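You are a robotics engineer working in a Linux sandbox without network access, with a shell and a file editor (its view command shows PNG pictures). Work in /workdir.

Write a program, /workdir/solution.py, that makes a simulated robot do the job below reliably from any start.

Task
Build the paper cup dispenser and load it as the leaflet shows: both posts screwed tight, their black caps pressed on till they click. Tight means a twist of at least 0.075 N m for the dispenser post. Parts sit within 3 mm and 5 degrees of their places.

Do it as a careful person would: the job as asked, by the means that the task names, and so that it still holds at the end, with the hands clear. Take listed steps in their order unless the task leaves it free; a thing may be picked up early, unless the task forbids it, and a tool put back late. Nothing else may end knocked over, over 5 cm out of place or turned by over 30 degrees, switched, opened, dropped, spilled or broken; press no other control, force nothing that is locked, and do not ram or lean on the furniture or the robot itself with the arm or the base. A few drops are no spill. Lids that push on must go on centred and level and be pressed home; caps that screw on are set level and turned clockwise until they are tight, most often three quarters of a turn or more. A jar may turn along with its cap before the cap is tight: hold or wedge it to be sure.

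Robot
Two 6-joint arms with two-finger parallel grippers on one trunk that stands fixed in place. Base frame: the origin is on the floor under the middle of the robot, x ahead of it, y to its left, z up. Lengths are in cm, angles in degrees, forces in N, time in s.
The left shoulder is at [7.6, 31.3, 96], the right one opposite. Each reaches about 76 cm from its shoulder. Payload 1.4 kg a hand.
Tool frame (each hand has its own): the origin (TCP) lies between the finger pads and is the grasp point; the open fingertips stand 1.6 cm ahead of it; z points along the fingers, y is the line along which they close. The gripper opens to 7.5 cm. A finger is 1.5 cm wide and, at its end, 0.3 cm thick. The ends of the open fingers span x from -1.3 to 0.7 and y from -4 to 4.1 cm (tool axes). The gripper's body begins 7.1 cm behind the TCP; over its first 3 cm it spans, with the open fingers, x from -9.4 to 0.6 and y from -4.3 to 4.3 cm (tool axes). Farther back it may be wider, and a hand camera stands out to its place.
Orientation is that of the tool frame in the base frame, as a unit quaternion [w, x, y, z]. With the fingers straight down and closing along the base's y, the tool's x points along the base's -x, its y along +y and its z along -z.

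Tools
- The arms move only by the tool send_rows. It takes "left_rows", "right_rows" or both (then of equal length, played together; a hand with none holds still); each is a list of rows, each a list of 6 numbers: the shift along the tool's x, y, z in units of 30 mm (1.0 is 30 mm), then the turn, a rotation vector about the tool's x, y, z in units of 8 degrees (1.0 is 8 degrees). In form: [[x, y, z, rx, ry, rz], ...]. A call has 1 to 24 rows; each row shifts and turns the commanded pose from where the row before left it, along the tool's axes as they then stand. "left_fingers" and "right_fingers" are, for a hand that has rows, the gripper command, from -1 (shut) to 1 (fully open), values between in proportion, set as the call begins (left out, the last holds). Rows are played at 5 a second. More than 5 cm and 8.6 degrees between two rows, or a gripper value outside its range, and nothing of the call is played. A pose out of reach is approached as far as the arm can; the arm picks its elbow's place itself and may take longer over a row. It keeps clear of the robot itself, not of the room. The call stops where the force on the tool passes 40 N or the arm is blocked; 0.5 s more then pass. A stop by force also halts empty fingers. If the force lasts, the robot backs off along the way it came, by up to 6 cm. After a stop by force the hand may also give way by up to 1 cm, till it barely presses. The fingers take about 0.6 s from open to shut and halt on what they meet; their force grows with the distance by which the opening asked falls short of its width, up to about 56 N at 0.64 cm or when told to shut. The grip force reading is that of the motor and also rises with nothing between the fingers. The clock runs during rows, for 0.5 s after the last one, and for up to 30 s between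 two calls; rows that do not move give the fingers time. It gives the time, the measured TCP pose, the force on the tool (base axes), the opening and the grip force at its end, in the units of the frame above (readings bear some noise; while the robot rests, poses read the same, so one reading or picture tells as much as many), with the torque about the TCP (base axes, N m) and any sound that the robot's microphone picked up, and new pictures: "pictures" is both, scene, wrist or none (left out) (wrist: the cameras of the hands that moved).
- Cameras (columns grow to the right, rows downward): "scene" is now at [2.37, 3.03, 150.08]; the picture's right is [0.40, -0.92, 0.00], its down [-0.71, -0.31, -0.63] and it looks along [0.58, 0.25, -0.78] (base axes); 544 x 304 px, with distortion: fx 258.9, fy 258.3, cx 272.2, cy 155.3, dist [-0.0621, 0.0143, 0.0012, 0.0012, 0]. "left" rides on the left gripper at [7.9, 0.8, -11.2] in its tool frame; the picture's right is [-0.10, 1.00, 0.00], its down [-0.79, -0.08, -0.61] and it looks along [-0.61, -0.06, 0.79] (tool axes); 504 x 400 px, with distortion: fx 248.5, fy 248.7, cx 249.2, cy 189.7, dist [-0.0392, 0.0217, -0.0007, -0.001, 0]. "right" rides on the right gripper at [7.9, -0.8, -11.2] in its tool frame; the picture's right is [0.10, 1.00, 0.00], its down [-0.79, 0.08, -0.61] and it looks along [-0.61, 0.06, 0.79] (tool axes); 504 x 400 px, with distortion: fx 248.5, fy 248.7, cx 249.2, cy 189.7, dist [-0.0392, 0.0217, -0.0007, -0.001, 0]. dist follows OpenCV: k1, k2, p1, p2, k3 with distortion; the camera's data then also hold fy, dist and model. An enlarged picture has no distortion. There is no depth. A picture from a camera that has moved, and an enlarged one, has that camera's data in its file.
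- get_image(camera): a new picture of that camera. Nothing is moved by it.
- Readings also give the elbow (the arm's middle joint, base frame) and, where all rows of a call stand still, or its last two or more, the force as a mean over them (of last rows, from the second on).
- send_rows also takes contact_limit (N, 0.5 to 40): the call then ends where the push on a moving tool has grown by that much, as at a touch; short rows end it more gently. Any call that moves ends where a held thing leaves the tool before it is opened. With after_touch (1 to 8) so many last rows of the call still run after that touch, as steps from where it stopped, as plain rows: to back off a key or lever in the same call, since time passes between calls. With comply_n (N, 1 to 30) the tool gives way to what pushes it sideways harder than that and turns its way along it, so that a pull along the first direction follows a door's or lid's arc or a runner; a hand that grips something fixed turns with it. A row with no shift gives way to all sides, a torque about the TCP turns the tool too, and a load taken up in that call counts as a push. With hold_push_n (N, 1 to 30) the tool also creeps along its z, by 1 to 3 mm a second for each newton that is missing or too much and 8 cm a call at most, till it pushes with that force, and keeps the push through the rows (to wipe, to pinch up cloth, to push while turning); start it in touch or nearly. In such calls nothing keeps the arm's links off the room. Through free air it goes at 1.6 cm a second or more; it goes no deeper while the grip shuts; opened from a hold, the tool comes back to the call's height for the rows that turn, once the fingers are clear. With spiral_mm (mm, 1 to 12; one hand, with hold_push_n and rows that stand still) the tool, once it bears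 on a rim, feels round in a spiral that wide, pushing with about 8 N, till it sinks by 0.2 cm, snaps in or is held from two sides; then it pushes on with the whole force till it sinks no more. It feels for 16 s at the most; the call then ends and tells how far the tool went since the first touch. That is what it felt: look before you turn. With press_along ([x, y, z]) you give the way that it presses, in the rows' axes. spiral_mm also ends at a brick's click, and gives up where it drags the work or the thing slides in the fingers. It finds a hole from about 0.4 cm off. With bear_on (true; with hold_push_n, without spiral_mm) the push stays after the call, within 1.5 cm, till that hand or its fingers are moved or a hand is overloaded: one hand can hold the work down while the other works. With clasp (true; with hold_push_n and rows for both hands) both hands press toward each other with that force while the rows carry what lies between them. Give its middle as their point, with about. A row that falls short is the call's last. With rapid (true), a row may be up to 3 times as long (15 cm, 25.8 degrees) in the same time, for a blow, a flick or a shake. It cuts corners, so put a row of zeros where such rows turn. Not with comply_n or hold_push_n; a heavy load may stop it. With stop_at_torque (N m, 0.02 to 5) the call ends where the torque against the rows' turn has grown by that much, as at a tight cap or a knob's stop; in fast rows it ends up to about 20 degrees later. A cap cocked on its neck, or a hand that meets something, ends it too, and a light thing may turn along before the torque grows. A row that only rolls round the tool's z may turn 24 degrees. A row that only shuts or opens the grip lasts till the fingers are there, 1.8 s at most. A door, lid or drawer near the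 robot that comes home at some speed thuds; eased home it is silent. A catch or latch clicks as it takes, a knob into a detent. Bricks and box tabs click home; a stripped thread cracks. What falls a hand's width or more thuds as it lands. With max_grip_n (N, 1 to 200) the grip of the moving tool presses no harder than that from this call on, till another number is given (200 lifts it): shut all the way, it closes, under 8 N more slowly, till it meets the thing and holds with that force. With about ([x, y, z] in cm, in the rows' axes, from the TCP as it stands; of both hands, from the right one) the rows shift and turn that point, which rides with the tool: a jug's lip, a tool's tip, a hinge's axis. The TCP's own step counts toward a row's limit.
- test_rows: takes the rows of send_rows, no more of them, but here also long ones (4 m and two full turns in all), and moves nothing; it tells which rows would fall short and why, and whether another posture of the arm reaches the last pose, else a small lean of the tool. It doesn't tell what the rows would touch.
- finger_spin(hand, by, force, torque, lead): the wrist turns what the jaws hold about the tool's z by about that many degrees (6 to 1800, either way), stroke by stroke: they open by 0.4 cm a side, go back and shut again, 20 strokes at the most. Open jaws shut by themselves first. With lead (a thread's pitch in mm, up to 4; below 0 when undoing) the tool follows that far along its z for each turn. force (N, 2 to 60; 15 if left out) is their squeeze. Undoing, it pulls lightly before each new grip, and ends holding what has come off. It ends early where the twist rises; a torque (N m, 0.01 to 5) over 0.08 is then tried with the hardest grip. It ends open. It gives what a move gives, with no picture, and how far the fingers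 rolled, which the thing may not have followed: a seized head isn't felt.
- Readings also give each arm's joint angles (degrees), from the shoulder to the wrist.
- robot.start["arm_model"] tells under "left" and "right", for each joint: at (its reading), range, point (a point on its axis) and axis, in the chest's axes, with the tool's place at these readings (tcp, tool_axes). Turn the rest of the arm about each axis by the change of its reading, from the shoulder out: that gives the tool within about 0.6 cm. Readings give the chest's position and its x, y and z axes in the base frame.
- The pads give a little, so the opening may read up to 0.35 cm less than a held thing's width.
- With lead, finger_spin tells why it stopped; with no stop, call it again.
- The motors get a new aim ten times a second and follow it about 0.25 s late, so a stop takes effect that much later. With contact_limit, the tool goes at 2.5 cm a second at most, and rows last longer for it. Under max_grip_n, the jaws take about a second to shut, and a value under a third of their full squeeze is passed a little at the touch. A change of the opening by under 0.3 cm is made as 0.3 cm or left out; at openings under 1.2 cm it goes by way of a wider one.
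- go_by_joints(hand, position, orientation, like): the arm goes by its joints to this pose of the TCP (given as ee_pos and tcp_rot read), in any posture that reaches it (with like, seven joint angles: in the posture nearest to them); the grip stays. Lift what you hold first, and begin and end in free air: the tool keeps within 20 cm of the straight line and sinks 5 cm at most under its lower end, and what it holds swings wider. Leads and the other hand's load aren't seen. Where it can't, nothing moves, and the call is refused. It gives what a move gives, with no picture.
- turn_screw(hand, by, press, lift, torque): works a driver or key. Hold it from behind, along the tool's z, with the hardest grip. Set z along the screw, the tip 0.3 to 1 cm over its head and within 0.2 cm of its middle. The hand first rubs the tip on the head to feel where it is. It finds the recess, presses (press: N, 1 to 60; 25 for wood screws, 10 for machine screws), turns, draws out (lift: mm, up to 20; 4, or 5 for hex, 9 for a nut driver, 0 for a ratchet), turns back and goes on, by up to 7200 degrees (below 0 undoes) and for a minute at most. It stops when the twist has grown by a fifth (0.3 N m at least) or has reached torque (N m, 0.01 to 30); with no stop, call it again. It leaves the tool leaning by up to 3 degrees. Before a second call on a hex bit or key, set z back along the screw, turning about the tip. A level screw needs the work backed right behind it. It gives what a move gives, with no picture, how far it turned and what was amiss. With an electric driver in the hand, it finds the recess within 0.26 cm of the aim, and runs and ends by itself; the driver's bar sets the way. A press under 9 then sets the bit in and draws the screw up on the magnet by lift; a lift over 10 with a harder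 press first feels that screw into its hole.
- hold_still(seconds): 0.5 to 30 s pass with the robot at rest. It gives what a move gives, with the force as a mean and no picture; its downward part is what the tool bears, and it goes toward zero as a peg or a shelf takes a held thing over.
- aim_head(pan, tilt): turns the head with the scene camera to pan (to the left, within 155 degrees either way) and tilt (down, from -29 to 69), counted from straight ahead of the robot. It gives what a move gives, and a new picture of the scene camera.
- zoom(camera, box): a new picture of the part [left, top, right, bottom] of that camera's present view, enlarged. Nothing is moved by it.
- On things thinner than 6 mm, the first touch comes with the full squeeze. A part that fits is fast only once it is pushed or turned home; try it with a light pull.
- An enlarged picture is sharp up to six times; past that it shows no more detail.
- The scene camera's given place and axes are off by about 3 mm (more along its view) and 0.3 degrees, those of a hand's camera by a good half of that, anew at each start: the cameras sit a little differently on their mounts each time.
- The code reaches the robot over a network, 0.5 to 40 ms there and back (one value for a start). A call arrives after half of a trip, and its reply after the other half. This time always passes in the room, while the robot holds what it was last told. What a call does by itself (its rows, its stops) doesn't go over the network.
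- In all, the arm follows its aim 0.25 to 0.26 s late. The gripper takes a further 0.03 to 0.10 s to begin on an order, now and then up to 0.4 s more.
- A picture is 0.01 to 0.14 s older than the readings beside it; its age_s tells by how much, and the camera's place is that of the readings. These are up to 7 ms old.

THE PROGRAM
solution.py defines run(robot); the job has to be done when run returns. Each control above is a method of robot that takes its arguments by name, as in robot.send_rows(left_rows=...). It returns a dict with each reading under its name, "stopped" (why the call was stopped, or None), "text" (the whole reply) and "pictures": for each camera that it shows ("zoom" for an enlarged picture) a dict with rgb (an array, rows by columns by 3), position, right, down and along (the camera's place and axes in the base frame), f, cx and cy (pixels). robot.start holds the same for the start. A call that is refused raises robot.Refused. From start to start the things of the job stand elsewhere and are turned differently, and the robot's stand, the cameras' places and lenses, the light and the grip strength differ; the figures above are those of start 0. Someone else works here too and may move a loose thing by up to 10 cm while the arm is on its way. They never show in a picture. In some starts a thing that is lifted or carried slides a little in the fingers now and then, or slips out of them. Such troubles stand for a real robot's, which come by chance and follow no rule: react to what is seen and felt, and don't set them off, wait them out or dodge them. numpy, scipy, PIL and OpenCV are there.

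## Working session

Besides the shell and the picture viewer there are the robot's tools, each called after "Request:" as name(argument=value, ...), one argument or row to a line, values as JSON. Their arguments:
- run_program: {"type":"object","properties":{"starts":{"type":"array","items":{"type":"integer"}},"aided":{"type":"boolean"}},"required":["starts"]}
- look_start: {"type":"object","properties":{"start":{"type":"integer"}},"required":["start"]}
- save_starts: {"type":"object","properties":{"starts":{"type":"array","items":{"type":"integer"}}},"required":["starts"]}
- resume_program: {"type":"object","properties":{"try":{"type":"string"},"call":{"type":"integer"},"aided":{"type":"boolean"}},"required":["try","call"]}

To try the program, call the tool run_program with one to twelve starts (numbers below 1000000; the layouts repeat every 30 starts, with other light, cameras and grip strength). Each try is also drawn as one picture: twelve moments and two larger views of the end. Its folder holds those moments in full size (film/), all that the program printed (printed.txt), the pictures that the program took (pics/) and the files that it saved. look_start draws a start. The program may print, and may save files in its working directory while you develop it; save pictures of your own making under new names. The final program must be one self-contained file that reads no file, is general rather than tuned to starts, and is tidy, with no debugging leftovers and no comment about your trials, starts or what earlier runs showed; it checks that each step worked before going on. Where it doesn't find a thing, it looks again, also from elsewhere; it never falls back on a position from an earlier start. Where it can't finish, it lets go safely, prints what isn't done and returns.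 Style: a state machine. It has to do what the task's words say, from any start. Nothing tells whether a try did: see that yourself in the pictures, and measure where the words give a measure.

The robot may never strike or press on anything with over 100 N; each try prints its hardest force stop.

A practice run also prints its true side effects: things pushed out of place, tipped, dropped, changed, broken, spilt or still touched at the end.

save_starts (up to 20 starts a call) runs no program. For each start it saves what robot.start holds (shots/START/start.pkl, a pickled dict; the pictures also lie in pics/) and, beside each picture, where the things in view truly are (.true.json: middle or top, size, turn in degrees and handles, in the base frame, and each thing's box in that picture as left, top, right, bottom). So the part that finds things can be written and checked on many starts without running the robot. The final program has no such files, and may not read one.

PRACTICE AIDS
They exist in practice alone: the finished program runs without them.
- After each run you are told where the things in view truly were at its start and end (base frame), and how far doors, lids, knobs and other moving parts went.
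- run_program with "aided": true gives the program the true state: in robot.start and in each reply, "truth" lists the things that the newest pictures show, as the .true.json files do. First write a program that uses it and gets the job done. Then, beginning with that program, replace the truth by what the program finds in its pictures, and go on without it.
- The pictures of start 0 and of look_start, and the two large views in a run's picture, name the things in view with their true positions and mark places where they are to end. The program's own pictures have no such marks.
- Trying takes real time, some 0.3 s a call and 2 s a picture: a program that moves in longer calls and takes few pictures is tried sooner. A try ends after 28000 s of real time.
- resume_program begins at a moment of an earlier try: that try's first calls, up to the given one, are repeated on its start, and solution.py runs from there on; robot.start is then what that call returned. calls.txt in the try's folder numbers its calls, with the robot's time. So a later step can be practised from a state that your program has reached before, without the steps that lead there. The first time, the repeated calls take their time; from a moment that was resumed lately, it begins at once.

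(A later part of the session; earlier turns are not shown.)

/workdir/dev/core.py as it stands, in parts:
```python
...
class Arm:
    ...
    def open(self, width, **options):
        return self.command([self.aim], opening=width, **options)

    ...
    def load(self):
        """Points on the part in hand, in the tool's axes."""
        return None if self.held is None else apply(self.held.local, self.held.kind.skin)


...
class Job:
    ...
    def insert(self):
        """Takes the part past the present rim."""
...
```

Request:
run_program(
  starts=[242,250,246,256,259,268,258,263],
  aided=true,
)

```text
start 242: the program ran to its end; ended at 1269 s after 1059 calls; force stops 0; side effects: none; picture: runs/029_start242/film.png
truly, at the start (base frame, cm): dispenser foot middle [52.7, 13.2, 74.1], turned -83.0 degrees; blue ring plate middle [49.3, 42.0, 75.0], turned 0.0 degrees; rubber collar middle [52.3, 31.0, 74.9], turned -90.0 degrees; clear dispenser tube middle [70.2, 28.2, 78.0], turned -86.0 degrees; white ring plate middle [49.3, -19.0, 75.0], turned 0.0 degrees; tasting cup stack middle [69.0, -8.1, 78.6], turned -108.0 degrees; dispenser lid middle [52.3, -8.0, 75.2], turned -90.0 degrees; dispenser post middle [62.8, 43.5, 83.1], turned -90.0 degrees; dispenser post middle [62.8, -20.5, 83.1], turned -90.0 degrees; post cap middle [48.0, 23.9, 73.8], turned -174.0 degrees; post cap middle [50.8, 1.5, 74.0], turned -133.0 degrees; first dispenser parts board middle [53.3, 36.5, 73.9], turned -90.0 degrees
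truly, at the end (base frame, cm): dispenser foot middle [52.6, 13.0, 74.1], turned -85.0 degrees; blue ring plate middle [52.5, 13.0, 81.8], turned -85.0 degrees; rubber collar middle [52.6, 13.0, 82.5], turned -128.0 degrees; clear dispenser tube middle [52.6, 13.0, 87.6], turned -91.0 degrees; white ring plate middle [52.6, 13.0, 91.0], turned -85.0 degrees; tasting cup stack middle [52.5, 12.9, 84.0], turned -83.0 degrees; dispenser lid middle [52.6, 12.9, 93.3], turned -67.0 degrees; dispenser post middle [52.1, 18.2, 83.5], turned -112.0 degrees; dispenser post middle [53.0, 7.9, 83.5], turned -66.0 degrees; post cap middle [53.0, 7.9, 92.4], turned -38.0 degrees; post cap middle [52.1, 18.2, 92.4], turned -118.0 degrees; first dispenser parts board middle [53.3, 36.5, 73.9], turned -90.0 degrees
[1059 1269s] END fitted 10
calls 1059 real 2602 cpu 168 MB 353 {'aim_head': 2, 'send_rows': 1985, 'zoom': 315}

start 250: the program ran to its end; ended at 1130 s after 948 calls; force stops 0; side effects: none; picture: runs/029_start250/film.png
truly, at the start (base frame, cm): dispenser foot middle [43.5, 4.4, 74.1], turned -58.0 degrees; blue ring plate middle [39.3, 32.0, 75.0], turned 0.0 degrees; rubber collar middle [46.6, 21.4, 74.9], turned 31.0 degrees; white ring plate middle [37.8, -28.7, 75.0], turned -1.0 degrees; tasting cup stack middle [53.3, -23.1, 79.4], turned -42.0 degrees; dispenser lid middle [42.8, -18.6, 75.2], turned 52.0 degrees; dispenser post middle [52.8, 33.5, 83.1], turned -90.0 degrees; dispenser post middle [51.3, -30.5, 83.1], turned -91.0 degrees; post cap middle [28.3, 20.8, 74.0], turned -150.0 degrees; post cap middle [39.7, -10.6, 73.8], turned 178.0 degrees; second dispenser parts board middle [41.9, -23.3, 73.9], turned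 -91.0 degrees; first dispenser parts board middle [43.3, 26.5, 73.9], turned -90.0 degrees
truly, at the end (base frame, cm): dispenser foot middle [43.5, 4.4, 74.1], turned -58.0 degrees; blue ring plate middle [43.5, 4.4, 81.8], turned -58.0 degrees; rubber collar middle [43.6, 4.4, 82.5], turned 1.0 degrees; clear dispenser tube middle [43.6, 4.4, 87.6], turned 121.0 degrees; white ring plate middle [43.5, 4.4, 91.0], turned 122.0 degrees; tasting cup stack middle [43.5, 4.4, 84.0], turned -13.0 degrees; dispenser lid middle [43.6, 4.5, 93.3], turned 75.0 degrees; dispenser post middle [40.8, 8.8, 83.5], turned -107.0 degrees; dispenser post middle [46.3, 0.0, 83.5], turned -59.0 degrees; post cap middle [40.8, 8.8, 92.4], turned -67.0 degrees; post cap middle [46.3, 0.0, 92.4], turned 109.0 degrees; first dispenser parts board middle [43.3, 26.5, 73.9], turned -90.0 degrees; second dispenser parts board middle [41.9, -23.3, 73.9], turned -91.0 degrees
[314] pick: Setback: the collar is not where it was.
[948 1130s] END fitted 10
calls 948 real 2302 cpu 172 MB 370 {'aim_head': 2, 'send_rows': 1660, 'zoom': 334}

start 246: the program ran to its end; ended at 1047 s after 816 calls; force stops 0; side effects: none; picture: runs/029_start246/film.png
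truly, at the start (base frame, cm): dispenser foot middle [41.0, 11.0, 74.1], turned -94.0 degrees; blue ring plate middle [39.7, 41.4, 75.0], turned 2.0 degrees; rubber collar middle [40.0, 32.6, 74.9], turned 89.0 degrees; clear dispenser tube middle [56.8, 34.8, 78.8], turned 85.0 degrees; white ring plate middle [39.3, -19.0, 75.0], turned 0.0 degrees; tasting cup stack middle [63.2, -14.2, 78.6], turned -178.0 degrees; dispenser lid middle [40.4, -7.2, 75.2], turned -76.0 degrees; dispenser post middle [53.1, 43.5, 83.1], turned -88.0 degrees; dispenser post middle [52.8, -20.5, 83.1], turned -90.0 degrees; post cap middle [29.4, 34.5, 73.8], turned -93.0 degrees; post cap middle [28.6, -13.3, 74.0], turned 128.0 degrees; first dispenser parts board middle [43.9, 36.1, 73.9], turned -88.0 degrees; second dispenser parts board middle [43.3, -13.5, 73.9], turned -90.0 degrees
truly, at the end (base frame, cm): dispenser foot middle [41.2, 11.2, 74.1], turned -92.0 degrees; blue ring plate middle [41.2, 11.2, 81.8], turned -92.0 degrees; rubber collar middle [41.2, 11.2, 82.5], turned 51.0 degrees; clear dispenser tube middle [41.2, 11.2, 87.6], turned 32.0 degrees; white ring plate middle [41.2, 11.2, 91.0], turned 88.0 degrees; tasting cup stack middle [41.3, 11.2, 84.0], turned -151.0 degrees; dispenser lid middle [41.3, 11.1, 93.3], turned -59.0 degrees; dispenser post middle [41.4, 16.4, 83.5], turned -130.0 degrees; dispenser post middle [41.0, 6.0, 83.5], turned -53.0 degrees; post cap middle [41.0, 6.0, 92.4], turned 61.0 degrees; post cap middle [41.4, 16.4, 92.4], turned 126.0 degrees; first dispenser parts board middle [43.9, 36.1, 73.9], turned -88.0 degrees; second dispenser parts board middle [43.3, -13.5, 73.9], turned -90.0 degrees
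[816 1046s] END fitted 10
calls 816 real 2070 cpu 154 MB 357 {'aim_head': 2, 'send_rows': 1485, 'zoom': 293}

start 256: the program ran to its end; ended at 1209 s after 1061 calls; force stops 0; side effects: none; picture: runs/029_start256/film.png
truly, at the start (base frame, cm): dispenser foot middle [51.0, 6.7, 74.1], turned -84.0 degrees; blue ring plate middle [49.3, 37.0, 75.0], turned 0.0 degrees; rubber collar middle [55.7, 28.7, 74.9], turned -179.0 degrees; clear dispenser tube middle [76.2, 25.9, 78.0], turned 20.0 degrees; white ring plate middle [48.1, -22.9, 75.0], turned -5.0 degrees; tasting cup stack middle [60.8, -11.4, 79.4], turned -36.0 degrees; dispenser lid middle [52.2, -12.3, 75.2], turned -95.0 degrees; dispenser post middle [62.8, 38.5, 83.1], turned -90.0 degrees; dispenser post middle [61.4, -25.7, 83.1], turned -95.0 degrees; post cap middle [37.2, 34.3, 73.8], turned 93.0 degrees; post cap middle [40.1, -12.7, 74.8], turned -124.0 degrees; first dispenser parts board middle [53.3, 31.5, 73.9], turned -90.0 degrees; second dispenser parts board middle [52.6, -17.8, 73.9], turned -95.0 degrees
truly, at the end (base frame, cm): dispenser foot middle [51.1, 6.7, 74.1], turned -83.0 degrees; blue ring plate middle [51.1, 6.8, 81.8], turned -83.0 degrees; rubber collar middle [51.2, 6.7, 82.5], turned 141.0 degrees; clear dispenser tube middle [51.2, 6.8, 87.6], turned 29.0 degrees; white ring plate middle [51.2, 6.8, 91.0], turned 97.0 degrees; tasting cup stack middle [51.1, 6.8, 84.0], turned -16.0 degrees; dispenser lid middle [51.3, 6.8, 93.3], turned -81.0 degrees; dispenser post middle [50.5, 11.9, 83.5], turned -123.0 degrees; dispenser post middle [51.8, 1.6, 83.5], turned -54.0 degrees; post cap middle [50.5, 11.9, 92.4], turned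 101.0 degrees; post cap middle [51.8, 1.6, 92.4], turned -108.0 degrees; first dispenser parts board middle [53.3, 31.5, 73.9], turned -90.0 degrees
[159 277s]    ! ['stopped in row 4 (right hand): the held thing left the tool; the commanded pose is now the measured one']
[159] carry: Setback: a move was stopped in row 4 (right hand): the held thing left the tool.
[470] pick: Setback: the tube is not where it was.
[739] inspect: Setback: the cap has not clicked.
[1061 1209s] END fitted 10
calls 1061 real 2491 cpu 167 MB 370 {'aim_head': 2, 'send_rows': 1858, 'zoom': 352}

start 259: the program ran to its end; ended at 1225 s after 1039 calls; force stops 0; side effects: none; picture: runs/029_start259/film.png
truly, at the start (base frame, cm): dispenser foot middle [53.9, 3.4, 74.1], turned -86.0 degrees; blue ring plate middle [48.4, 29.9, 75.0], turned 3.0 degrees; rubber collar middle [51.3, 20.3, 74.9], turned -10.0 degrees; clear dispenser tube middle [70.1, 20.9, 78.0], turned -24.0 degrees; white ring plate middle [49.3, -29.0, 75.0], turned 0.0 degrees; tasting cup stack middle [71.9, -17.2, 78.6], turned -177.0 degrees; dispenser lid middle [53.4, -20.5, 75.2], turned -157.0 degrees; dispenser post middle [61.8, 32.1, 83.1], turned -87.0 degrees; dispenser post middle [62.8, -30.5, 83.1], turned -90.0 degrees; post cap middle [43.2, 21.7, 74.8], turned 0.0 degrees; post cap middle [46.5, -9.7, 74.0], turned 44.0 degrees; second dispenser parts board middle [53.3, -23.5, 73.9], turned -90.0 degrees; first dispenser parts board middle [52.7, 24.6, 73.9], turned -87.0 degrees
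truly, at the end (base frame, cm): dispenser foot middle [54.1, 3.5, 74.1], turned -87.0 degrees; blue ring plate middle [54.1, 3.5, 81.8], turned -86.0 degrees; rubber collar middle [54.1, 3.5, 82.5], turned 0.0 degrees; clear dispenser tube middle [54.1, 3.5, 87.6], turned -19.0 degrees; white ring plate middle [54.0, 3.4, 91.0], turned 93.0 degrees; tasting cup stack middle [54.1, 3.5, 84.0], turned -154.0 degrees; dispenser lid middle [54.2, 3.5, 93.3], turned -134.0 degrees; dispenser post middle [53.7, 8.6, 83.5], turned -108.0 degrees; dispenser post middle [54.4, -1.7, 83.5], turned -56.0 degrees; post cap middle [53.7, 8.6, 92.4], turned -7.0 degrees; post cap middle [54.4, -1.7, 92.4], turned 57.0 degrees; second dispenser parts board middle [53.3, -23.5, 73.9], turned -90.0 degrees; first dispenser parts board middle [52.7, 24.6, 73.9], turned -87.0 degrees
[361] pick: Setback: the collar is not in the fingers.
[381] pick: Setback: the collar is not in the fingers.
[425] align: Setback: the collar is not in the fingers.
[503] pick: Setback: the tube is not where it was.
[1039 1225s] END fitted 10
calls 1039 real 2479 cpu 166 MB 349 {'aim_head': 2, 'send_rows': 1837, 'zoom': 352}

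start 268: the program ran to its end; ended at 1039 s after 882 calls; force stops 0; side effects: none; picture: runs/029_start268/film.png
truly, at the start (base frame, cm): dispenser foot middle [51.7, 4.4, 74.1], turned -95.0 degrees; blue ring plate middle [49.3, 37.0, 75.0], turned 0.0 degrees; rubber collar middle [52.3, 26.0, 74.9], turned -90.0 degrees; clear dispenser tube middle [61.4, 22.4, 78.8], turned 77.0 degrees; white ring plate middle [49.3, -24.0, 75.0], turned 0.0 degrees; tasting cup stack middle [65.0, -17.4, 79.4], turned 135.0 degrees; dispenser lid middle [48.9, -12.0, 75.2], turned 178.0 degrees; dispenser post middle [62.8, 38.5, 83.1], turned -90.0 degrees; dispenser post middle [62.8, -25.5, 83.1], turned -90.0 degrees; post cap middle [41.2, 17.2, 74.0], turned 39.0 degrees; post cap middle [39.9, -5.1, 74.0], turned 104.0 degrees; second dispenser parts board middle [53.3, -18.5, 73.9], turned -90.0 degrees; first dispenser parts board middle [53.3, 31.5, 73.9], turned -90.0 degrees
truly, at the end (base frame, cm): dispenser foot middle [51.8, 4.5, 74.1], turned -94.0 degrees; blue ring plate middle [51.8, 4.5, 81.8], turned -94.0 degrees; rubber collar middle [51.8, 4.5, 82.5], turned -128.0 degrees; clear dispenser tube middle [51.9, 4.4, 87.6], turned 52.0 degrees; white ring plate middle [51.8, 4.4, 91.0], turned 86.0 degrees; tasting cup stack middle [51.7, 4.4, 84.0], turned 161.0 degrees; dispenser lid middle [51.9, 4.4, 93.3], turned -167.0 degrees; dispenser post middle [52.2, 9.6, 83.5], turned -126.0 degrees; dispenser post middle [51.4, -0.7, 83.5], turned -53.0 degrees; post cap middle [52.2, 9.6, 92.4], turned 35.0 degrees; post cap middle [51.4, -0.7, 92.4], turned 110.0 degrees; first dispenser parts board middle [53.3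, 31.5, 73.9], turned -90.0 degrees
[882 1039s] END fitted 10
calls 882 real 2062 cpu 146 MB 369 {'aim_head': 2, 'send_rows': 1502, 'zoom': 279}

start 258: the program ran to its end; ended at 1067 s after 894 calls; force stops 0; side effects: none; picture: runs/029_start258/film.png
truly, at the start (base frame, cm): dispenser foot middle [46.9, -5.7, 74.1], turned -93.0 degrees; blue ring plate middle [44.3, 27.0, 75.0], turned 0.0 degrees; rubber collar middle [47.3, 16.0, 74.9], turned -90.0 degrees; clear dispenser tube middle [66.2, 16.8, 76.8], turned 69.0 degrees; white ring plate middle [43.8, -33.5, 75.0], turned 0.0 degrees; tasting cup stack middle [69.9, -29.2, 78.6], turned -158.0 degrees; dispenser lid middle [48.4, -22.5, 75.2], turned 127.0 degrees; dispenser post middle [57.8, 28.5, 83.1], turned -90.0 degrees; dispenser post middle [57.3, -35.0, 83.1], turned -90.0 degrees; post cap middle [33.4, 26.2, 73.8], turned 88.0 degrees; post cap middle [40.1, -18.3, 74.8], turned -30.0 degrees; second dispenser parts board middle [47.8, -28.0, 73.9], turned -90.0 degrees; first dispenser parts board middle [48.3, 21.5, 73.9], turned -90.0 degrees
truly, at the end (base frame, cm): dispenser foot middle [47.2, -5.6, 74.1], turned -91.0 degrees; blue ring plate middle [47.2, -5.6, 81.8], turned -91.0 degrees; rubber collar middle [47.2, -5.6, 82.5], turned -101.0 degrees; clear dispenser tube middle [47.2, -5.6, 87.6], turned -134.0 degrees; white ring plate middle [47.2, -5.6, 91.0], turned 89.0 degrees; tasting cup stack middle [47.2, -5.6, 84.0], turned -131.0 degrees; dispenser lid middle [47.3, -5.6, 93.3], turned 147.0 degrees; dispenser post middle [47.3, -0.4, 83.5], turned -119.0 degrees; dispenser post middle [47.1, -10.8, 83.5], turned -51.0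 degrees; post cap middle [47.3, -0.4, 92.4], turned -180.0 degrees; post cap middle [47.1, -10.8, 92.4], turned -6.0 degrees; second dispenser parts board middle [47.8, -28.0, 73.9], turned -90.0 degrees; first dispenser parts board middle [48.3, 21.5, 73.9], turned -90.0 degrees
[638] pick: Setback: the cap is not where it was.
[894 1067s] END fitted 10
calls 894 real 2194 cpu 156 MB 377 {'aim_head': 2, 'send_rows': 1619, 'zoom': 285}

start 263: the program ran to its end; ended at 1112 s after 894 calls; force stops 0; side effects: none; picture: runs/029_start263/film.png
truly, at the start (base frame, cm): dispenser foot middle [42.4, 3.5, 74.1], turned -104.0 degrees; blue ring plate middle [39.3, 32.0, 75.0], turned 0.0 degrees; rubber collar middle [42.3, 21.0, 74.9], turned -90.0 degrees; clear dispenser tube middle [51.9, 19.0, 78.8], turned 166.0 degrees; white ring plate middle [34.4, -27.6, 75.0], turned -21.0 degrees; tasting cup stack middle [60.1, -19.4, 78.6], turned -133.0 degrees; dispenser lid middle [42.1, -21.0, 75.2], turned -101.0 degrees; dispenser post middle [52.8, 33.5, 83.1], turned -90.0 degrees; dispenser post middle [46.5, -33.7, 83.1], turned -111.0 degrees; post cap middle [28.3, 25.6, 73.8], turned -77.0 degrees; post cap middle [33.9, -19.3, 74.8], turned 51.0 degrees; second dispenser parts board middle [40.1, -23.9, 73.9], turned -111.0 degrees; first dispenser parts board middle [43.3, 26.5, 73.9], turned -90.0 degrees; dispenser leaflet middle [74.3, 9.0, 86.3], turned -96.0 degrees
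truly, at the end (base frame, cm): dispenser foot middle [42.8, 3.4, 74.1], turned -101.0 degrees; blue ring plate middle [42.8, 3.4, 81.8], turned -101.0 degrees; rubber collar middle [42.9, 3.4, 82.5], turned -141.0 degrees; clear dispenser tube middle [42.9, 3.4, 87.6], turned 120.0 degrees; white ring plate middle [42.8, 3.4, 91.0], turned 79.0 degrees; tasting cup stack middle [42.9, 3.4, 84.0], turned -104.0 degrees; dispenser lid middle [42.9, 3.4, 93.3], turned -62.0 degrees; dispenser post middle [43.8, 8.5, 83.5], turned -121.0 degrees; dispenser post middle [41.8, -1.7, 83.5], turned -62.0 degrees; post cap middle [41.8, -1.7, 92.4], turned -135.0 degrees; post cap middle [43.8, 8.5, 92.4], turned 79.0 degrees; first dispenser parts board middle [43.3, 26.5, 73.9], turned -90.0 degrees; second dispenser parts board middle [40.1, -23.9, 73.9], turned -111.0 degrees
[894 1112s] END fitted 10
calls 894 real 2264 cpu 175 MB 353 {'aim_head': 2, 'send_rows': 1635, 'zoom': 299}
```

```bash
cd /workdir; cat dev/t.sh; dev/t.sh 029_start256 150 215 170 | head -70
```

```text
#!/bin/bash
# usage: t.sh run first last
awk -v a=$2 -v b=$3 '{n=substr($1,2)+0; if(n>=a&&n<=b)print}' /workdir/runs/$1*/trace.txt | sed -e 's/  */ /g; s/\[ /[/g; s/ \]/]/g; s/true-est/T/; s/ yaw 0.0//; s/hand out of reach, approached as far as the arm can/OOR/' | cut -c1-${4:-190}
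[150 268s] look ['r1', 'r2'] all 0.72 post 0.62/256 moved [-0.05 0.03 0.03] 0.3 T [0.64 0.34 0.08] tilt 0 z0 0.8
[152 269s] look ['r1'] all 0.73 post 0.63/138 moved [0.02 0. -0.02] 0.1 T [0.59 0.34 0.11] tilt 0 z0 0.8
[155 272s] settle True miss [-0.02 0.06 0.06] lag [-0.15 0.17 0.38 0.2 0.3 0.28]
[156 274s] LIFT opening 1.09
[158 275s] best_of post 0.66 from first 0.08 0.4 T [0.6 0.23 0.05] tilt 1 z0 3.6
[158 275s] look ['r1'] all 0.78 post 0.70/85 moved [0.07 -0.09 -0.08] 0.1 off [-28.25 -6.56 3.61] lean 1.3 T [0.52 0.31 0.13] tilt 1 z0 3.6
[158 275s] REDIRECT
[158 275s] CARRY post right w 1.2 at [-0.07 -0.02 12.16] tilt 28 cost 0.0 
[159 277s] ! ['stopped in row 4 (right hand): the held thing left the tool; the commanded pose is now the measured one']
[159 277s] SETBACK in carry post a move was stopped in row 4 (right hand): the held thing left the tool
[159 277s] RECOVER
[160 278s] REVIEW
[168 283s] check board 0.72 board 0.72 foot 0.72 blue plate 0.64 lid 0.64 white plate 0.70 cups 0.61 collar 0.63 cap 0.46 cap 0.35 tube 0.41
[185 283s] look ['s1'] all 0.61 foot 0.46/60 moved [0. -0. 0.] 0.0 T [0.67 0.3 1.13] tilt 0 z0 0.0
[185 283s] look ['l1'] all 0.53 foot 0.47/63 moved [-0. 0. 0.] 0.0 T [0.67 0.29 1.13] tilt 0 z0 0.0
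[185 283s] look ['r1'] all 0.65 foot 0.61/63 moved [-0. 0. 0.] 0.0 T [0.67 0.29 1.13] tilt 0 z0 0.0
[185 283s] look ['s3', 'l2', 'r2'] all 0.71 foot 0.70/288 moved [0.01 0.01 -0.] 0.0 T [0.67 0.29 1.13] tilt 0 z0 0.0
[185 283s] find post 0.45 [57.44 -26.06 82.98] lean 0 T [0.66 0.36 0.12] tilt 0 z0 0.8
[185 283s] LOOK_AHEAD
[185 283s] CHOOSE
[188 283s] best_of post 0.60 from first 0.03 0.0 T [0.65 0.35 0.1] tilt 0 z0 0.8
[188 283s] look ['s6', 'l6', 'r4'] all 0.72 post 0.62/352 moved [0.01 0.01 0.04] 0.1 T [0.66 0.34 0.06] tilt 0 z0 0.8
[188 283s] PICK post right w 1.2 at [0. 0. 12.2] tilt 28 cost 0.2 
[192 298s] look ['r1', 'r2'] all 0.70 post 0.60/253 moved [-0. 0.02 -0.01] 0.4 T [0.6 0.3 0.08] tilt 0 z0 0.8
[194 300s] look ['r1'] all 0.71 post 0.60/138 moved [0.02 0. -0.02] 0.1 T [0.56 0.3 0.1] tilt 0 z0 0.8
[198 304s] settle True miss [0.04 0.04 0.02] lag [0.25 0.63 -0.35 0.2 -0.28 -0.41]
[199 305s] LIFT opening 1.09
[201 306s] best_of post 0.65 from first 0.07 0.2 T [0.54 0.32 -0.05] tilt 1 z0 2.9
[201 306s] look ['r1'] all 0.73 post 0.69/86 moved [-0.02 0.02 -0.08] 0.1 off [-27.95 -2.4 2.99] lean 2.1 T [0.54 0.3 0.03] tilt 1 z0 2.9
[201 306s] REDIRECT
[201 306s] CARRY post right w 1.2 at [-0.05 -0.02 12.19] tilt 28 cost 0.0 
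[203 309s] best_of post 0.67 from first 0.02 0.4 T [0.44 0.11 0.15] tilt 0 z0 4.2
[203 309s] look ['r1'] all 0.69 post 0.71/85 moved [0. -0. 0.03] 0.2 off [-0.32 0.11 4.11] lean 0.8 T [0.43 0.13 0.12] tilt 0 z0 4.2
[205 309s] look ['r1', 's4'] all 0.72 post 0.67/119 moved [0. -0.04 0.08] 0.4 off [-0.35 0.12 4.2] lean 0.4 T [0.57 0.23 0.04] tilt 0 z0 4.2
[207 309s] look ['r4', 's6'] all 0.75 post 0.76/212 moved [-0. 0. 0.06] 0.3 off [-0.34 0.13 4.26] lean 0.3 T [0.6 0.26 -0.02] tilt 0 z0 4.2
[209 314s] look ['l1'] all 0.52 post 0.36/43 moved [0. 0. -0.] 0.0 off [-0.33 0.08 4.29] lean 0.3 T [0.56 0.35 -0.04] tilt 0 z0 4.2
[211 314s] best_of post 0.55 from first 0.05 0.0 T [0.54 0.31 -0.03] tilt 0 z0 4.2
[211 314s] look ['r1', 'l2'] all 0.60 post 0.57/158 moved [-0.03 -0.01 0.02] 0.0 off [-0.3 0.08 4.29] lean 0.4 T [0.56 0.32 -0.05] tilt 0 z0 4.2
[211 314s] ALIGN
[214 316s] look ['r4', 'l5'] all 0.64 post 0.76/215 moved [-0.01 -0.01 -0.02] 0.1 off [0.01 -0.35 3.74] lean 0.5 T [0.54 0.29 0.02] tilt 1 z0 3.7
```

```bash
cd /workdir; dev/t.sh 029_start256 700 800 190 | head -90
```

```text
[701 869s] settle False off [0.01 -0.04 20.48] lean 0.2 miss [-0.04 -0.01 -0.33] lag [0.17 -0.35 -0.34 -0.31 0.23 0.3]
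[703 869s] look ['l4', 'r5'] all 0.60 cap 0.57/79 moved [-0.01 -0.1 -0.01] 0.1 off [-0.09 -0.01 20.46] lean 0.2 T [0.32 0.26 -0.04] tilt 1 z0 20.4
[709 874s] settle False off [0.03 -0.11 20.13] lean 0.5 miss [-0.11 -0.04 0.02] lag [0.09 -0.62 -0.8 0.14 -0.3 -0.13]
[711 874s] look ['l4', 'r5'] all 0.60 cap 0.53/79 moved [0.01 -0.06 0.01] 0.1 off [-0.04 -0.12 20.14] lean 0.5 T [0.32 0.3 -0.02] tilt 0 z0 20.1
[717 880s] settle False off [0. -0. 20.29] lean 0.6 miss [-0.01 -0. -0.14] lag [0.14 0.4 -0.03 -0.15 -0.3 -0.18]
[717 880s] INSERT
[725 888s] feed True off [0.01 -0.09 19.13] lean 1.7 miss [-0.09 -0.02 0.07] lag [-0.02 0.64 -0.27 0.27 1.2 -0.13]
[725 888s] feed True off [0.01 -0.09 19.13] lean 1.7 miss [-0.09 -0.02 -0.03] lag [-0.02 0.64 -0.27 0.27 1.2 -0.13]
[727 888s] look ['l4', 'r5'] all 0.58 cap 0.57/79 moved [-0.03 0.02 0.03] 0.1 off [0.03 -0.06 19.17] lean 1.6 T [0.3 0.26 -0.05] tilt 1 z0 19.0
[727 888s] SLIDE
[728 889s] feed True off [-0.06 -0.03 18.74] lean 0.5 miss [-0.04 0.06 0.06] lag [0.29 0.75 0.29 0.03 -0.3 -0.13]
[730 891s] feed True off [-0.12 0.03 18.61] lean 0.5 miss [0.02 0.12 -0.06] lag [-0.04 1.01 0.15 -0.03 0.97 -0.17]
[730 891s] PRESS
[731 894s] press 10 off [-0.19 0.1 18.61] lean 1.9 lag [-0.1 0.93 -0.78 1.04 2.38 -0.56]
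[732 896s] press 15 off [-0.06 0.02 18.62] lean 0.7 lag [-0.2 0.62 0.72 -0.85 1.17 0.33]
[733 899s] press 20 off [-0.14 0.15 18.64] lean 1.4 lag [-0.1 0.91 -0.24 0.07 1.87 -0.07]
[734 902s] press 24 off [-0.16 0.13 18.6] lean 1.6 lag [-0.08 0.84 -0.38 0.34 2.08 -0.36]
[734 902s] RELEASE turned 0
[736 904s] INSPECT
[739 904s] look ['s6', 'l4', 'r5'] all 0.54 foot 0.00/0 moved [-0.02 -0.01 0.] 0.1 off [0. 0. 18.4] lean 0.4 T [0.52 0.19 1.14] tilt 0 z0 0.0
[739 904s] best_of cap 0.61 from first 0.28 0.5 T [0.35 0.26 -0.16] tilt 0 z0 18.5
[739 904s] look ['s6', 'l4', 'r5'] all 0.59 cap 0.62/174 moved [0. 0. 0.01] 0.0 off [0.03 -0.04 18.68] lean 0.9 T [0.34 0.26 -0.16] tilt 0 z0 18.5
[739 904s] SETBACK in inspect cap the cap has not clicked
[739 904s] RECOVER
[739 904s] REVIEW
[748 917s] check board 0.70 board 0.75 foot 0.63 lid 0.66 cups 0.62 cap 0.38
[748 917s] LOOK_AHEAD
[748 917s] CHOOSE
[748 917s] PICK cap left w 1.7 at [-0.29 0. 2.22] tilt 28 cost 0.6 
[752 922s] look ['l1', 'l5'] all 0.54 cap 0.64/163 moved [-0.01 0. -0.] 0.5 off [0.03 -0.02 18.68] lean 1.3 T [0.34 0.26 -0.16] tilt 0 z0 18.5
[754 923s] look ['l5'] all 0.62 cap 0.63/143 moved [-0.01 0.01 0.01] 0.1 off [0.04 -0.01 18.69] lean 1.5 T [0.35 0.26 -0.17] tilt 0 z0 18.5
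[760 929s] settle False off [0.04 -0.01 18.69] lean 1.5 miss [-0.07 -0.02 -0.07] lag [-0.12 -0.48 -0.63 0.26 0.22 -0.11]
[761 930s] PRESS
[762 933s] press 10 off [0.1 -0.04 18.7] lean 1.5 lag [-0.11 -0.53 -0.55 0.17 0.09 -0.1]
[763 936s] press 15 off [0.03 -0.02 18.72] lean 1.7 lag [0.04 -0.71 -0.23 -0.12 -0.09 -0.2]
[764 938s] ! ['heard: snap']
[764 938s] press 20 off [0.03 -0.03 18.6] lean 1.8 lag [-0.05 -0.99 -0.04 -0.25 0.01 -0.2]
[764 938s] RELEASE turned 0
[766 941s] INSPECT
[769 941s] look ['s6', 'l4', 'r6'] all 0.56 foot 0.53/16 moved [-0.01 -0. -0.] 0.0 off [0. -0. 18.4] lean 0.4 T [0.52 0.19 1.14] tilt 0 z0 0.0
[769 941s] best_of cap 0.66 from first 0.12 2.0 T [0.27 0.29 -0.08] tilt 0 z0 18.4
[769 941s] look ['s6', 'l4', 'r6'] all 0.59 cap 0.71/90 moved [0.01 -0. -0.01] 0.2 off [-0.01 -0.08 18.49] lean 2.5 T [0.26 0.29 -0.07] tilt 0 z0 18.4
[769 941s] REVIEW
[777 946s] check board 0.70 board 0.76 foot 0.63 lid 0.65 cups 0.61 cap 0.37
[777 946s] LOOK_AHEAD
[777 946s] CHOOSE
[780 946s] best_of cap 0.50 from first 0.06 3.0 T [0.79 0.27 -0.17] tilt 0 z0 0.8
[780 946s] look ['s6', 'l6', 'r6'] all 0.56 foot 0.61/63 moved [-0.01 0.01 0.] 0.0 T [0.53 0.18 1.14] tilt 0 z0 0.0
[780 946s] PICK cap right w 1.7 at [-0.39 0. 2.17] tilt 35 cost 0.6 
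[784 954s] look ['r1', 'r6'] all 0.67 cap 0.69/168 moved [-0.01 0.05 -0.02] 0.5 T [0.8 0.2 -0.13] tilt 0 z0 0.8
[786 955s] look ['r5'] all 0.65 cap 0.65/142 moved [-0.01 -0. -0.04] 0.1 T [0.8 0.2 -0.09] tilt 0 z0 0.8
[792 960s] settle False miss [0.12 0.02 0.03] lag [0.05 -0.52 0.25 0.02 0.19 0.28]
[793 961s] LIFT opening 1.57
[795 962s] best_of cap 0.71 from first 0.08 0.5 T [0.76 0.2 -0.16] tilt 1 z0 3.9
[795 962s] look ['r5'] all 0.67 cap 0.75/83 moved [0.02 0.04 -0.] 0.1 off [-12.61 13.15 4.08] lean 1.1 T [0.74 0.16 -0.15] tilt 1 z0 3.9
[795 962s] REDIRECT
[795 962s] CARRY cap right w 1.7 at [-0.41 -0.01 2.14] tilt 34 cost 0.0 
[797 966s] best_of cap 0.72 from first 0.02 0.3 T [0.53 0.26 -0.02] tilt 2 z0 21.7
[797 966s] look ['r5'] all 0.67 cap 0.76/83 moved [0.07 -0.04 0.08] 0.1 off [-0.41 -0.28 21.96] lean 0.7 T [0.46 0.3 -0.1] tilt 2 z0 21.7
[799 966s] look ['r1', 's4'] all 0.67 cap 0.54/18 moved [0.02 0.03 -0.02] 0.1 off [-0.39 -0.31 21.93] lean 0.6 T [0.44 0.27 -0.07] tilt 2 z0 21.7
```

```bash
cd /workdir; dev/t.sh 029_start259 345 470 190 | head -100
```

```text
[350 587s] check board 0.71 board 0.75 foot 0.70 lid 0.58 white plate 0.69 cups 0.54 collar 0.62 cap 0.51 cap 0.40 tube 0.28
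[350 587s] LOOK_AHEAD
[350 587s] CHOOSE
[353 587s] best_of collar 0.66 from first 0.17 0.4 T [0.87 0.38 0.11] tilt 0 z0 0.8
[353 587s] look ['s6', 'l6', 'r6'] all 0.75 foot 0.59/228 moved [0.01 0.02 0.] 0.0 T [1.05 0.59 1.11] tilt 0 z0 0.0
[353 587s] PICK collar left w 0.3 at [0.49 2.9 3.05] tilt -42 cost 1.1 
[357 594s] look ['l1', 'l3'] all 0.73 collar 0.73/601 moved [0.02 0.02 0.01] 0.2 T [0.84 0.42 -0.03] tilt 0 z0 0.8
[359 596s] look ['l3'] all 0.69 collar 0.67/460 moved [0.01 -0.01 -0.] 0.0 T [0.83 0.43 -0.03] tilt 0 z0 0.8
[360 597s] settle True miss [-0.05 0. -0.03] lag [-0.19 0.61 -0.24 -0.34 0.25 0.21]
[361 598s] SETBACK in pick collar the collar is not in the fingers
[361 598s] RECOVER
[362 599s] REVIEW
[370 604s] check board 0.71 board 0.75 foot 0.73 lid 0.58 white plate 0.69 cups 0.55 collar 0.65 cap 0.50 cap 0.40 tube 0.29
[370 604s] LOOK_AHEAD
[370 604s] CHOOSE
[373 604s] best_of collar 0.65 from first 0.21 0.2 T [0.83 0.41 -0.12] tilt 0 z0 0.8
[373 604s] look ['s6', 'l6', 'r6'] all 0.75 collar 0.79/634 moved [-0. -0.02 -0.1] 0.3 T [0.83 0.42 -0.03] tilt 0 z0 0.8
[373 604s] PICK collar left w 0.3 at [0.66 2.9 2.91] tilt -56 cost 1.3 
[377 614s] look ['l1', 'l3'] all 0.62 collar 0.61/537 moved [0.08 -0. -0.01] 0.2 T [0.75 0.42 -0.02] tilt 0 z0 0.8
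[379 615s] look ['l3'] all 0.64 collar 0.63/369 moved [-0.06 0. 0.01] 0.2 T [0.81 0.42 -0.03] tilt 0 z0 0.8
[380 616s] settle True miss [-0.06 -0.02 -0.02] lag [-0.22 0.58 -0.34 0.32 0.34 -0.25]
[381 618s] SETBACK in pick collar the collar is not in the fingers
[381 618s] RECOVER
[382 619s] REVIEW
[390 625s] check board 0.71 board 0.75 foot 0.73 lid 0.57 white plate 0.70 cups 0.55 collar 0.63 cap 0.52 cap 0.40 tube 0.30
[390 625s] LOOK_AHEAD
[390 625s] CHOOSE
[393 625s] best_of collar 0.62 from first 0.16 0.3 T [0.85 0.45 -0.09] tilt 0 z0 0.8
[393 625s] look ['s6', 'l6', 'r6'] all 0.75 collar 0.79/633 moved [-0. 0.01 -0.07] 0.1 T [0.86 0.44 -0.02] tilt 0 z0 0.8
[393 625s] PICK collar right w 0.3 at [-0.66 2.9 2.91] tilt 56 cost 1.4 
[398 636s] look ['r1', 'r3'] all 0.63 collar 0.61/511 moved [0.02 0.01 0.02] 0.2 T [0.83 0.43 -0.04] tilt 0 z0 0.8
[400 637s] look ['r3'] all 0.63 collar 0.62/344 moved [-0.01 -0. -0.] 0.1 T [0.84 0.44 -0.03] tilt 0 z0 0.8
[403 640s] settle True miss [-0.02 0.04 -0.06] lag [0.2 0.59 -0.31 0.2 -0.29 0.23]
[404 643s] LIFT opening 0.16
[406 644s] best_of collar 0.69 from first 0.10 0.3 T [0.89 0.53 -0.08] tilt 0 z0 3.2
[406 644s] look ['r3'] all 0.69 collar 0.71/351 moved [-0. 0.05 -0.04] 0.1 off [16.76 1.79 3.29] lean 1.1 T [0.89 0.48 -0.04] tilt 0 z0 3.2
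[406 644s] REDIRECT
[406 644s] CARRY collar right w 0.3 at [-0.68 2.76 2.94] tilt 56 cost 0.1 
[408 648s] best_of collar 0.63 from first 0.04 0.3 T [0.97 0.48 0.14] tilt 1 z0 11.1
[408 648s] look ['r3'] all 0.71 collar 0.64/350 moved [0.07 -0.11 0.18] 0.4 off [-0.26 -0.17 11.25] lean 0.6 T [0.9 0.59 -0.04] tilt 1 z0 11.1
[410 648s] look ['r1', 's4'] all 0.67 collar 0.59/119 moved [0. 0. -0.] 0.0 off [-0.26 -0.18 11.25] lean 0.6 T [0.89 0.59 -0.04] tilt 1 z0 11.1
[412 648s] look ['r2', 's6'] all 0.69 collar 0.64/309 moved [0. -0. -0.] 0.0 off [-0.26 -0.18 11.25] lean 0.6 T [0.89 0.59 -0.04] tilt 1 z0 11.1
[414 653s] look ['l1'] all 0.61 collar 0.53/29 moved [-0. -0. 0.] 0.0 off [-0.28 -0.22 11.27] lean 0.6 T [0.85 0.6 -0.06] tilt 1 z0 11.1
[416 653s] best_of collar 0.60 from first 0.11 0.3 T [0.75 0.57 -0.04] tilt 1 z0 11.1
[416 653s] look ['r3', 'l6'] all 0.72 collar 0.65/518 moved [-0.1 -0.02 0.01] 0.2 off [-0.27 -0.22 11.26] lean 0.6 T [0.85 0.59 -0.04] tilt 1 z0 11.1
[416 653s] ALIGN
[419 656s] look ['r2', 'l5'] all 0.71 collar 0.65/454 moved [0.04 -0.09 -0.12] 0.2 off [-0.35 -0.09 10.05] lean 0.5 T [0.88 0.57 -0.03] tilt 0 z0 10.0
[425 662s] settle False off [0.08 0.03 9.54] lean 0.5 miss [0.03 -0.08 0.01] lag [0.09 0.41 0.32 0.19 -0.3 0.3]
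[425 662s] SETBACK in align collar the collar is not in the fingers
[425 662s] RECOVER
[431 670s] look ['s6', 'l5', 'r6'] all 0.60 foot 0.64/151 moved [-0.01 -0. -0.] 0.0 off [-0. 0. 8.4] lean 0.5 T [1.07 0.6 1.12] tilt 0 z0 0.0
[431 670s] best_of collar 0.66 from first 0.63 9.5 T [0.98 0.55 -0.04] tilt 10 z0 8.3
[431 670s] look ['s6', 'l5', 'r6'] all 0.70 collar 0.67/625 moved [0.02 -0.02 0.01] 0.1 off [0.24 -0.08 8.99] lean 9.6 T [0.96 0.56 -0.06] tilt 10 z0 8.3
[431 670s] REVIEW
[438 674s] check board 0.70 board 0.77 foot 0.69 lid 0.57 white plate 0.69 cups 0.55 cap 0.53 cap 0.40 tube 0.30
[438 674s] LOOK_AHEAD
[438 674s] CHOOSE
[438 674s] PICK collar right w 0.3 at [-0.58 2.9 2.98] tilt 49 cost 1.2 
[442 683s] look ['r1', 'r4'] all 0.61 collar 0.57/528 moved [-0.03 -0.01 0.] 0.2 off [0.23 -0.06 8.99] lean 9.5 T [0.99 0.57 -0.06] tilt 10 z0 8.3
[444 685s] look ['r3'] all 0.62 collar 0.57/398 moved [-0.01 -0. 0.] 0.1 off [0.22 -0.05 8.99] lean 9.5 T [1. 0.58 -0.06] tilt 10 z0 8.3
[449 690s] settle True off [0.22 -0.05 8.99] lean 9.5 miss [-0.01 0. 0.11] lag [0.19 0.41 0.01 -0.05 -0.22 0.15]
[450 692s] LIFT opening 0.2
[452 693s] best_of collar 0.56 from first 0.12 2.3 T [1.01 0.46 -0.23] tilt 7 z0 10.1
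[452 693s] look ['r3'] all 0.66 collar 0.56/347 moved [0.07 -0.03 -0.09] 0.1 off [0.15 -0.08 10.56] lean 6.6 T [0.94 0.49 -0.14] tilt 7 z0 10.1
[452 693s] REDIRECT
[452 693s] CARRY collar right w 0.3 at [-0.68 2.71 2.87] tilt 50 cost 0.4 
[454 695s] best_of collar 0.57 from first 0.03 0.0 T [0.94 0.59 0.01] tilt 1 z0 10.9
[454 695s] look ['r3'] all 0.66 collar 0.58/351 moved [0.06 -0.01 0.06] 0.1 off [0.05 -0.01 11.07] lean 0.6 T [0.88 0.59 -0.05] tilt 1 z0 10.9
[456 695s] look ['r1', 's4'] all 0.67 collar 0.60/118 moved [-0. -0. 0.] 0.1 off [0.05 -0.01 11.07] lean 0.6 T [0.88 0.59 -0.05] tilt 1 z0 10.9
[458 695s] look ['r2', 's6'] all 0.66 collar 0.57/304 moved [0. -0. -0.] 0.0 off [0.04 -0.01 11.07] lean 0.7 T [0.88 0.6 -0.05] tilt 1 z0 10.9
[460 700s] look ['l1'] all 0.65 collar 0.59/33 moved [-0. -0. 0.] 0.0 off [0.04 -0.05 11.08] lean 0.6 T [0.84 0.6 -0.06] tilt 1 z0 10.9
[462 700s] best_of collar 0.58 from first 0.01 0.1 T [0.84 0.6 -0.05] tilt 1 z0 10.9
[462 700s] look ['r3', 'l6'] all 0.69 collar 0.60/540 moved [-0.01 0. 0.01] 0.1 off [0.03 -0.04 11.08] lean 0.6 T [0.85 0.6 -0.06] tilt 1 z0 10.9
[462 700s] ALIGN
[465 703s] look ['r2', 'l5'] all 0.68 collar 0.63/462 moved [0.03 -0.04 0.03] 0.0 off [-0.02 -0. 10.37] lean 0.6 T [0.89 0.56 -0.05] tilt 0 z0 10.2
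```

```bash
cd /workdir; cat dev/rec.py | head -60; cat > t.py <<'E'
import sys,pickle; sys.path.insert(0,'dev')
L=pickle.load(open('runs/029_start259/log.pkl','rb'))
print(type(L),len(L),L[360].keys())
E
python t.py
```

```text
import pickle,time
class Rec:
    def __init__(s,robot): s.robot=robot; s.start=robot.start; s.Refused=robot.Refused; s.log=[]; s.spent={}; s.tag=''; s.truth=robot.start.get('truth'); s.last=robot.start; s.t0=time.time()
    def __getattr__(s,name):
        def f(**k):
            t=time.time(); r=getattr(s.robot,name)(**k); s.spent[name]=s.spent.get(name,0)+time.time()-t
            if 'time_s' in r: s.last=r
            if r.get('truth'): s.truth=r['truth']
            s.log.append(dict(name=name,tag=s.tag,args=k,reply={**r,'pictures':{n:{a:b for a,b in p.items() if a!='rgb'} for n,p in r.get('pictures',{}).items()}}))
            return r
        return f
    def save(s,**k): pickle.dump(dict(start=s.start,log=s.log,**k),open('log.pkl','wb')); print('calls',len(s.log),'real',round(time.time()-s.t0),'cpu',round(time.process_time()),'MB',__import__('resource').getrusage(0).ru_maxrss//1000,{k:round(v) for k,v in s.spent.items()})
def extra(r):
    known=('left_ee','right_ee','left_tcp','right_tcp','left_wrist','right_wrist','left_torque','right_torque','left_grip','right_grip','left_grasp','right_grasp','left_joint','right_joint','left_elbow','right_elbow','chest','head pan','time_s','left joints allow','right joints allow','left_mean','right_mean')
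    return [l for l in r['text'].split('\n') if not l.startswith(known)]Traceback (most recent call last):
  File "/workdir/t.py", line 3, in <module>
    print(type(L),len(L),L[360].keys())
                         ~^^^^^
KeyError: 360
```

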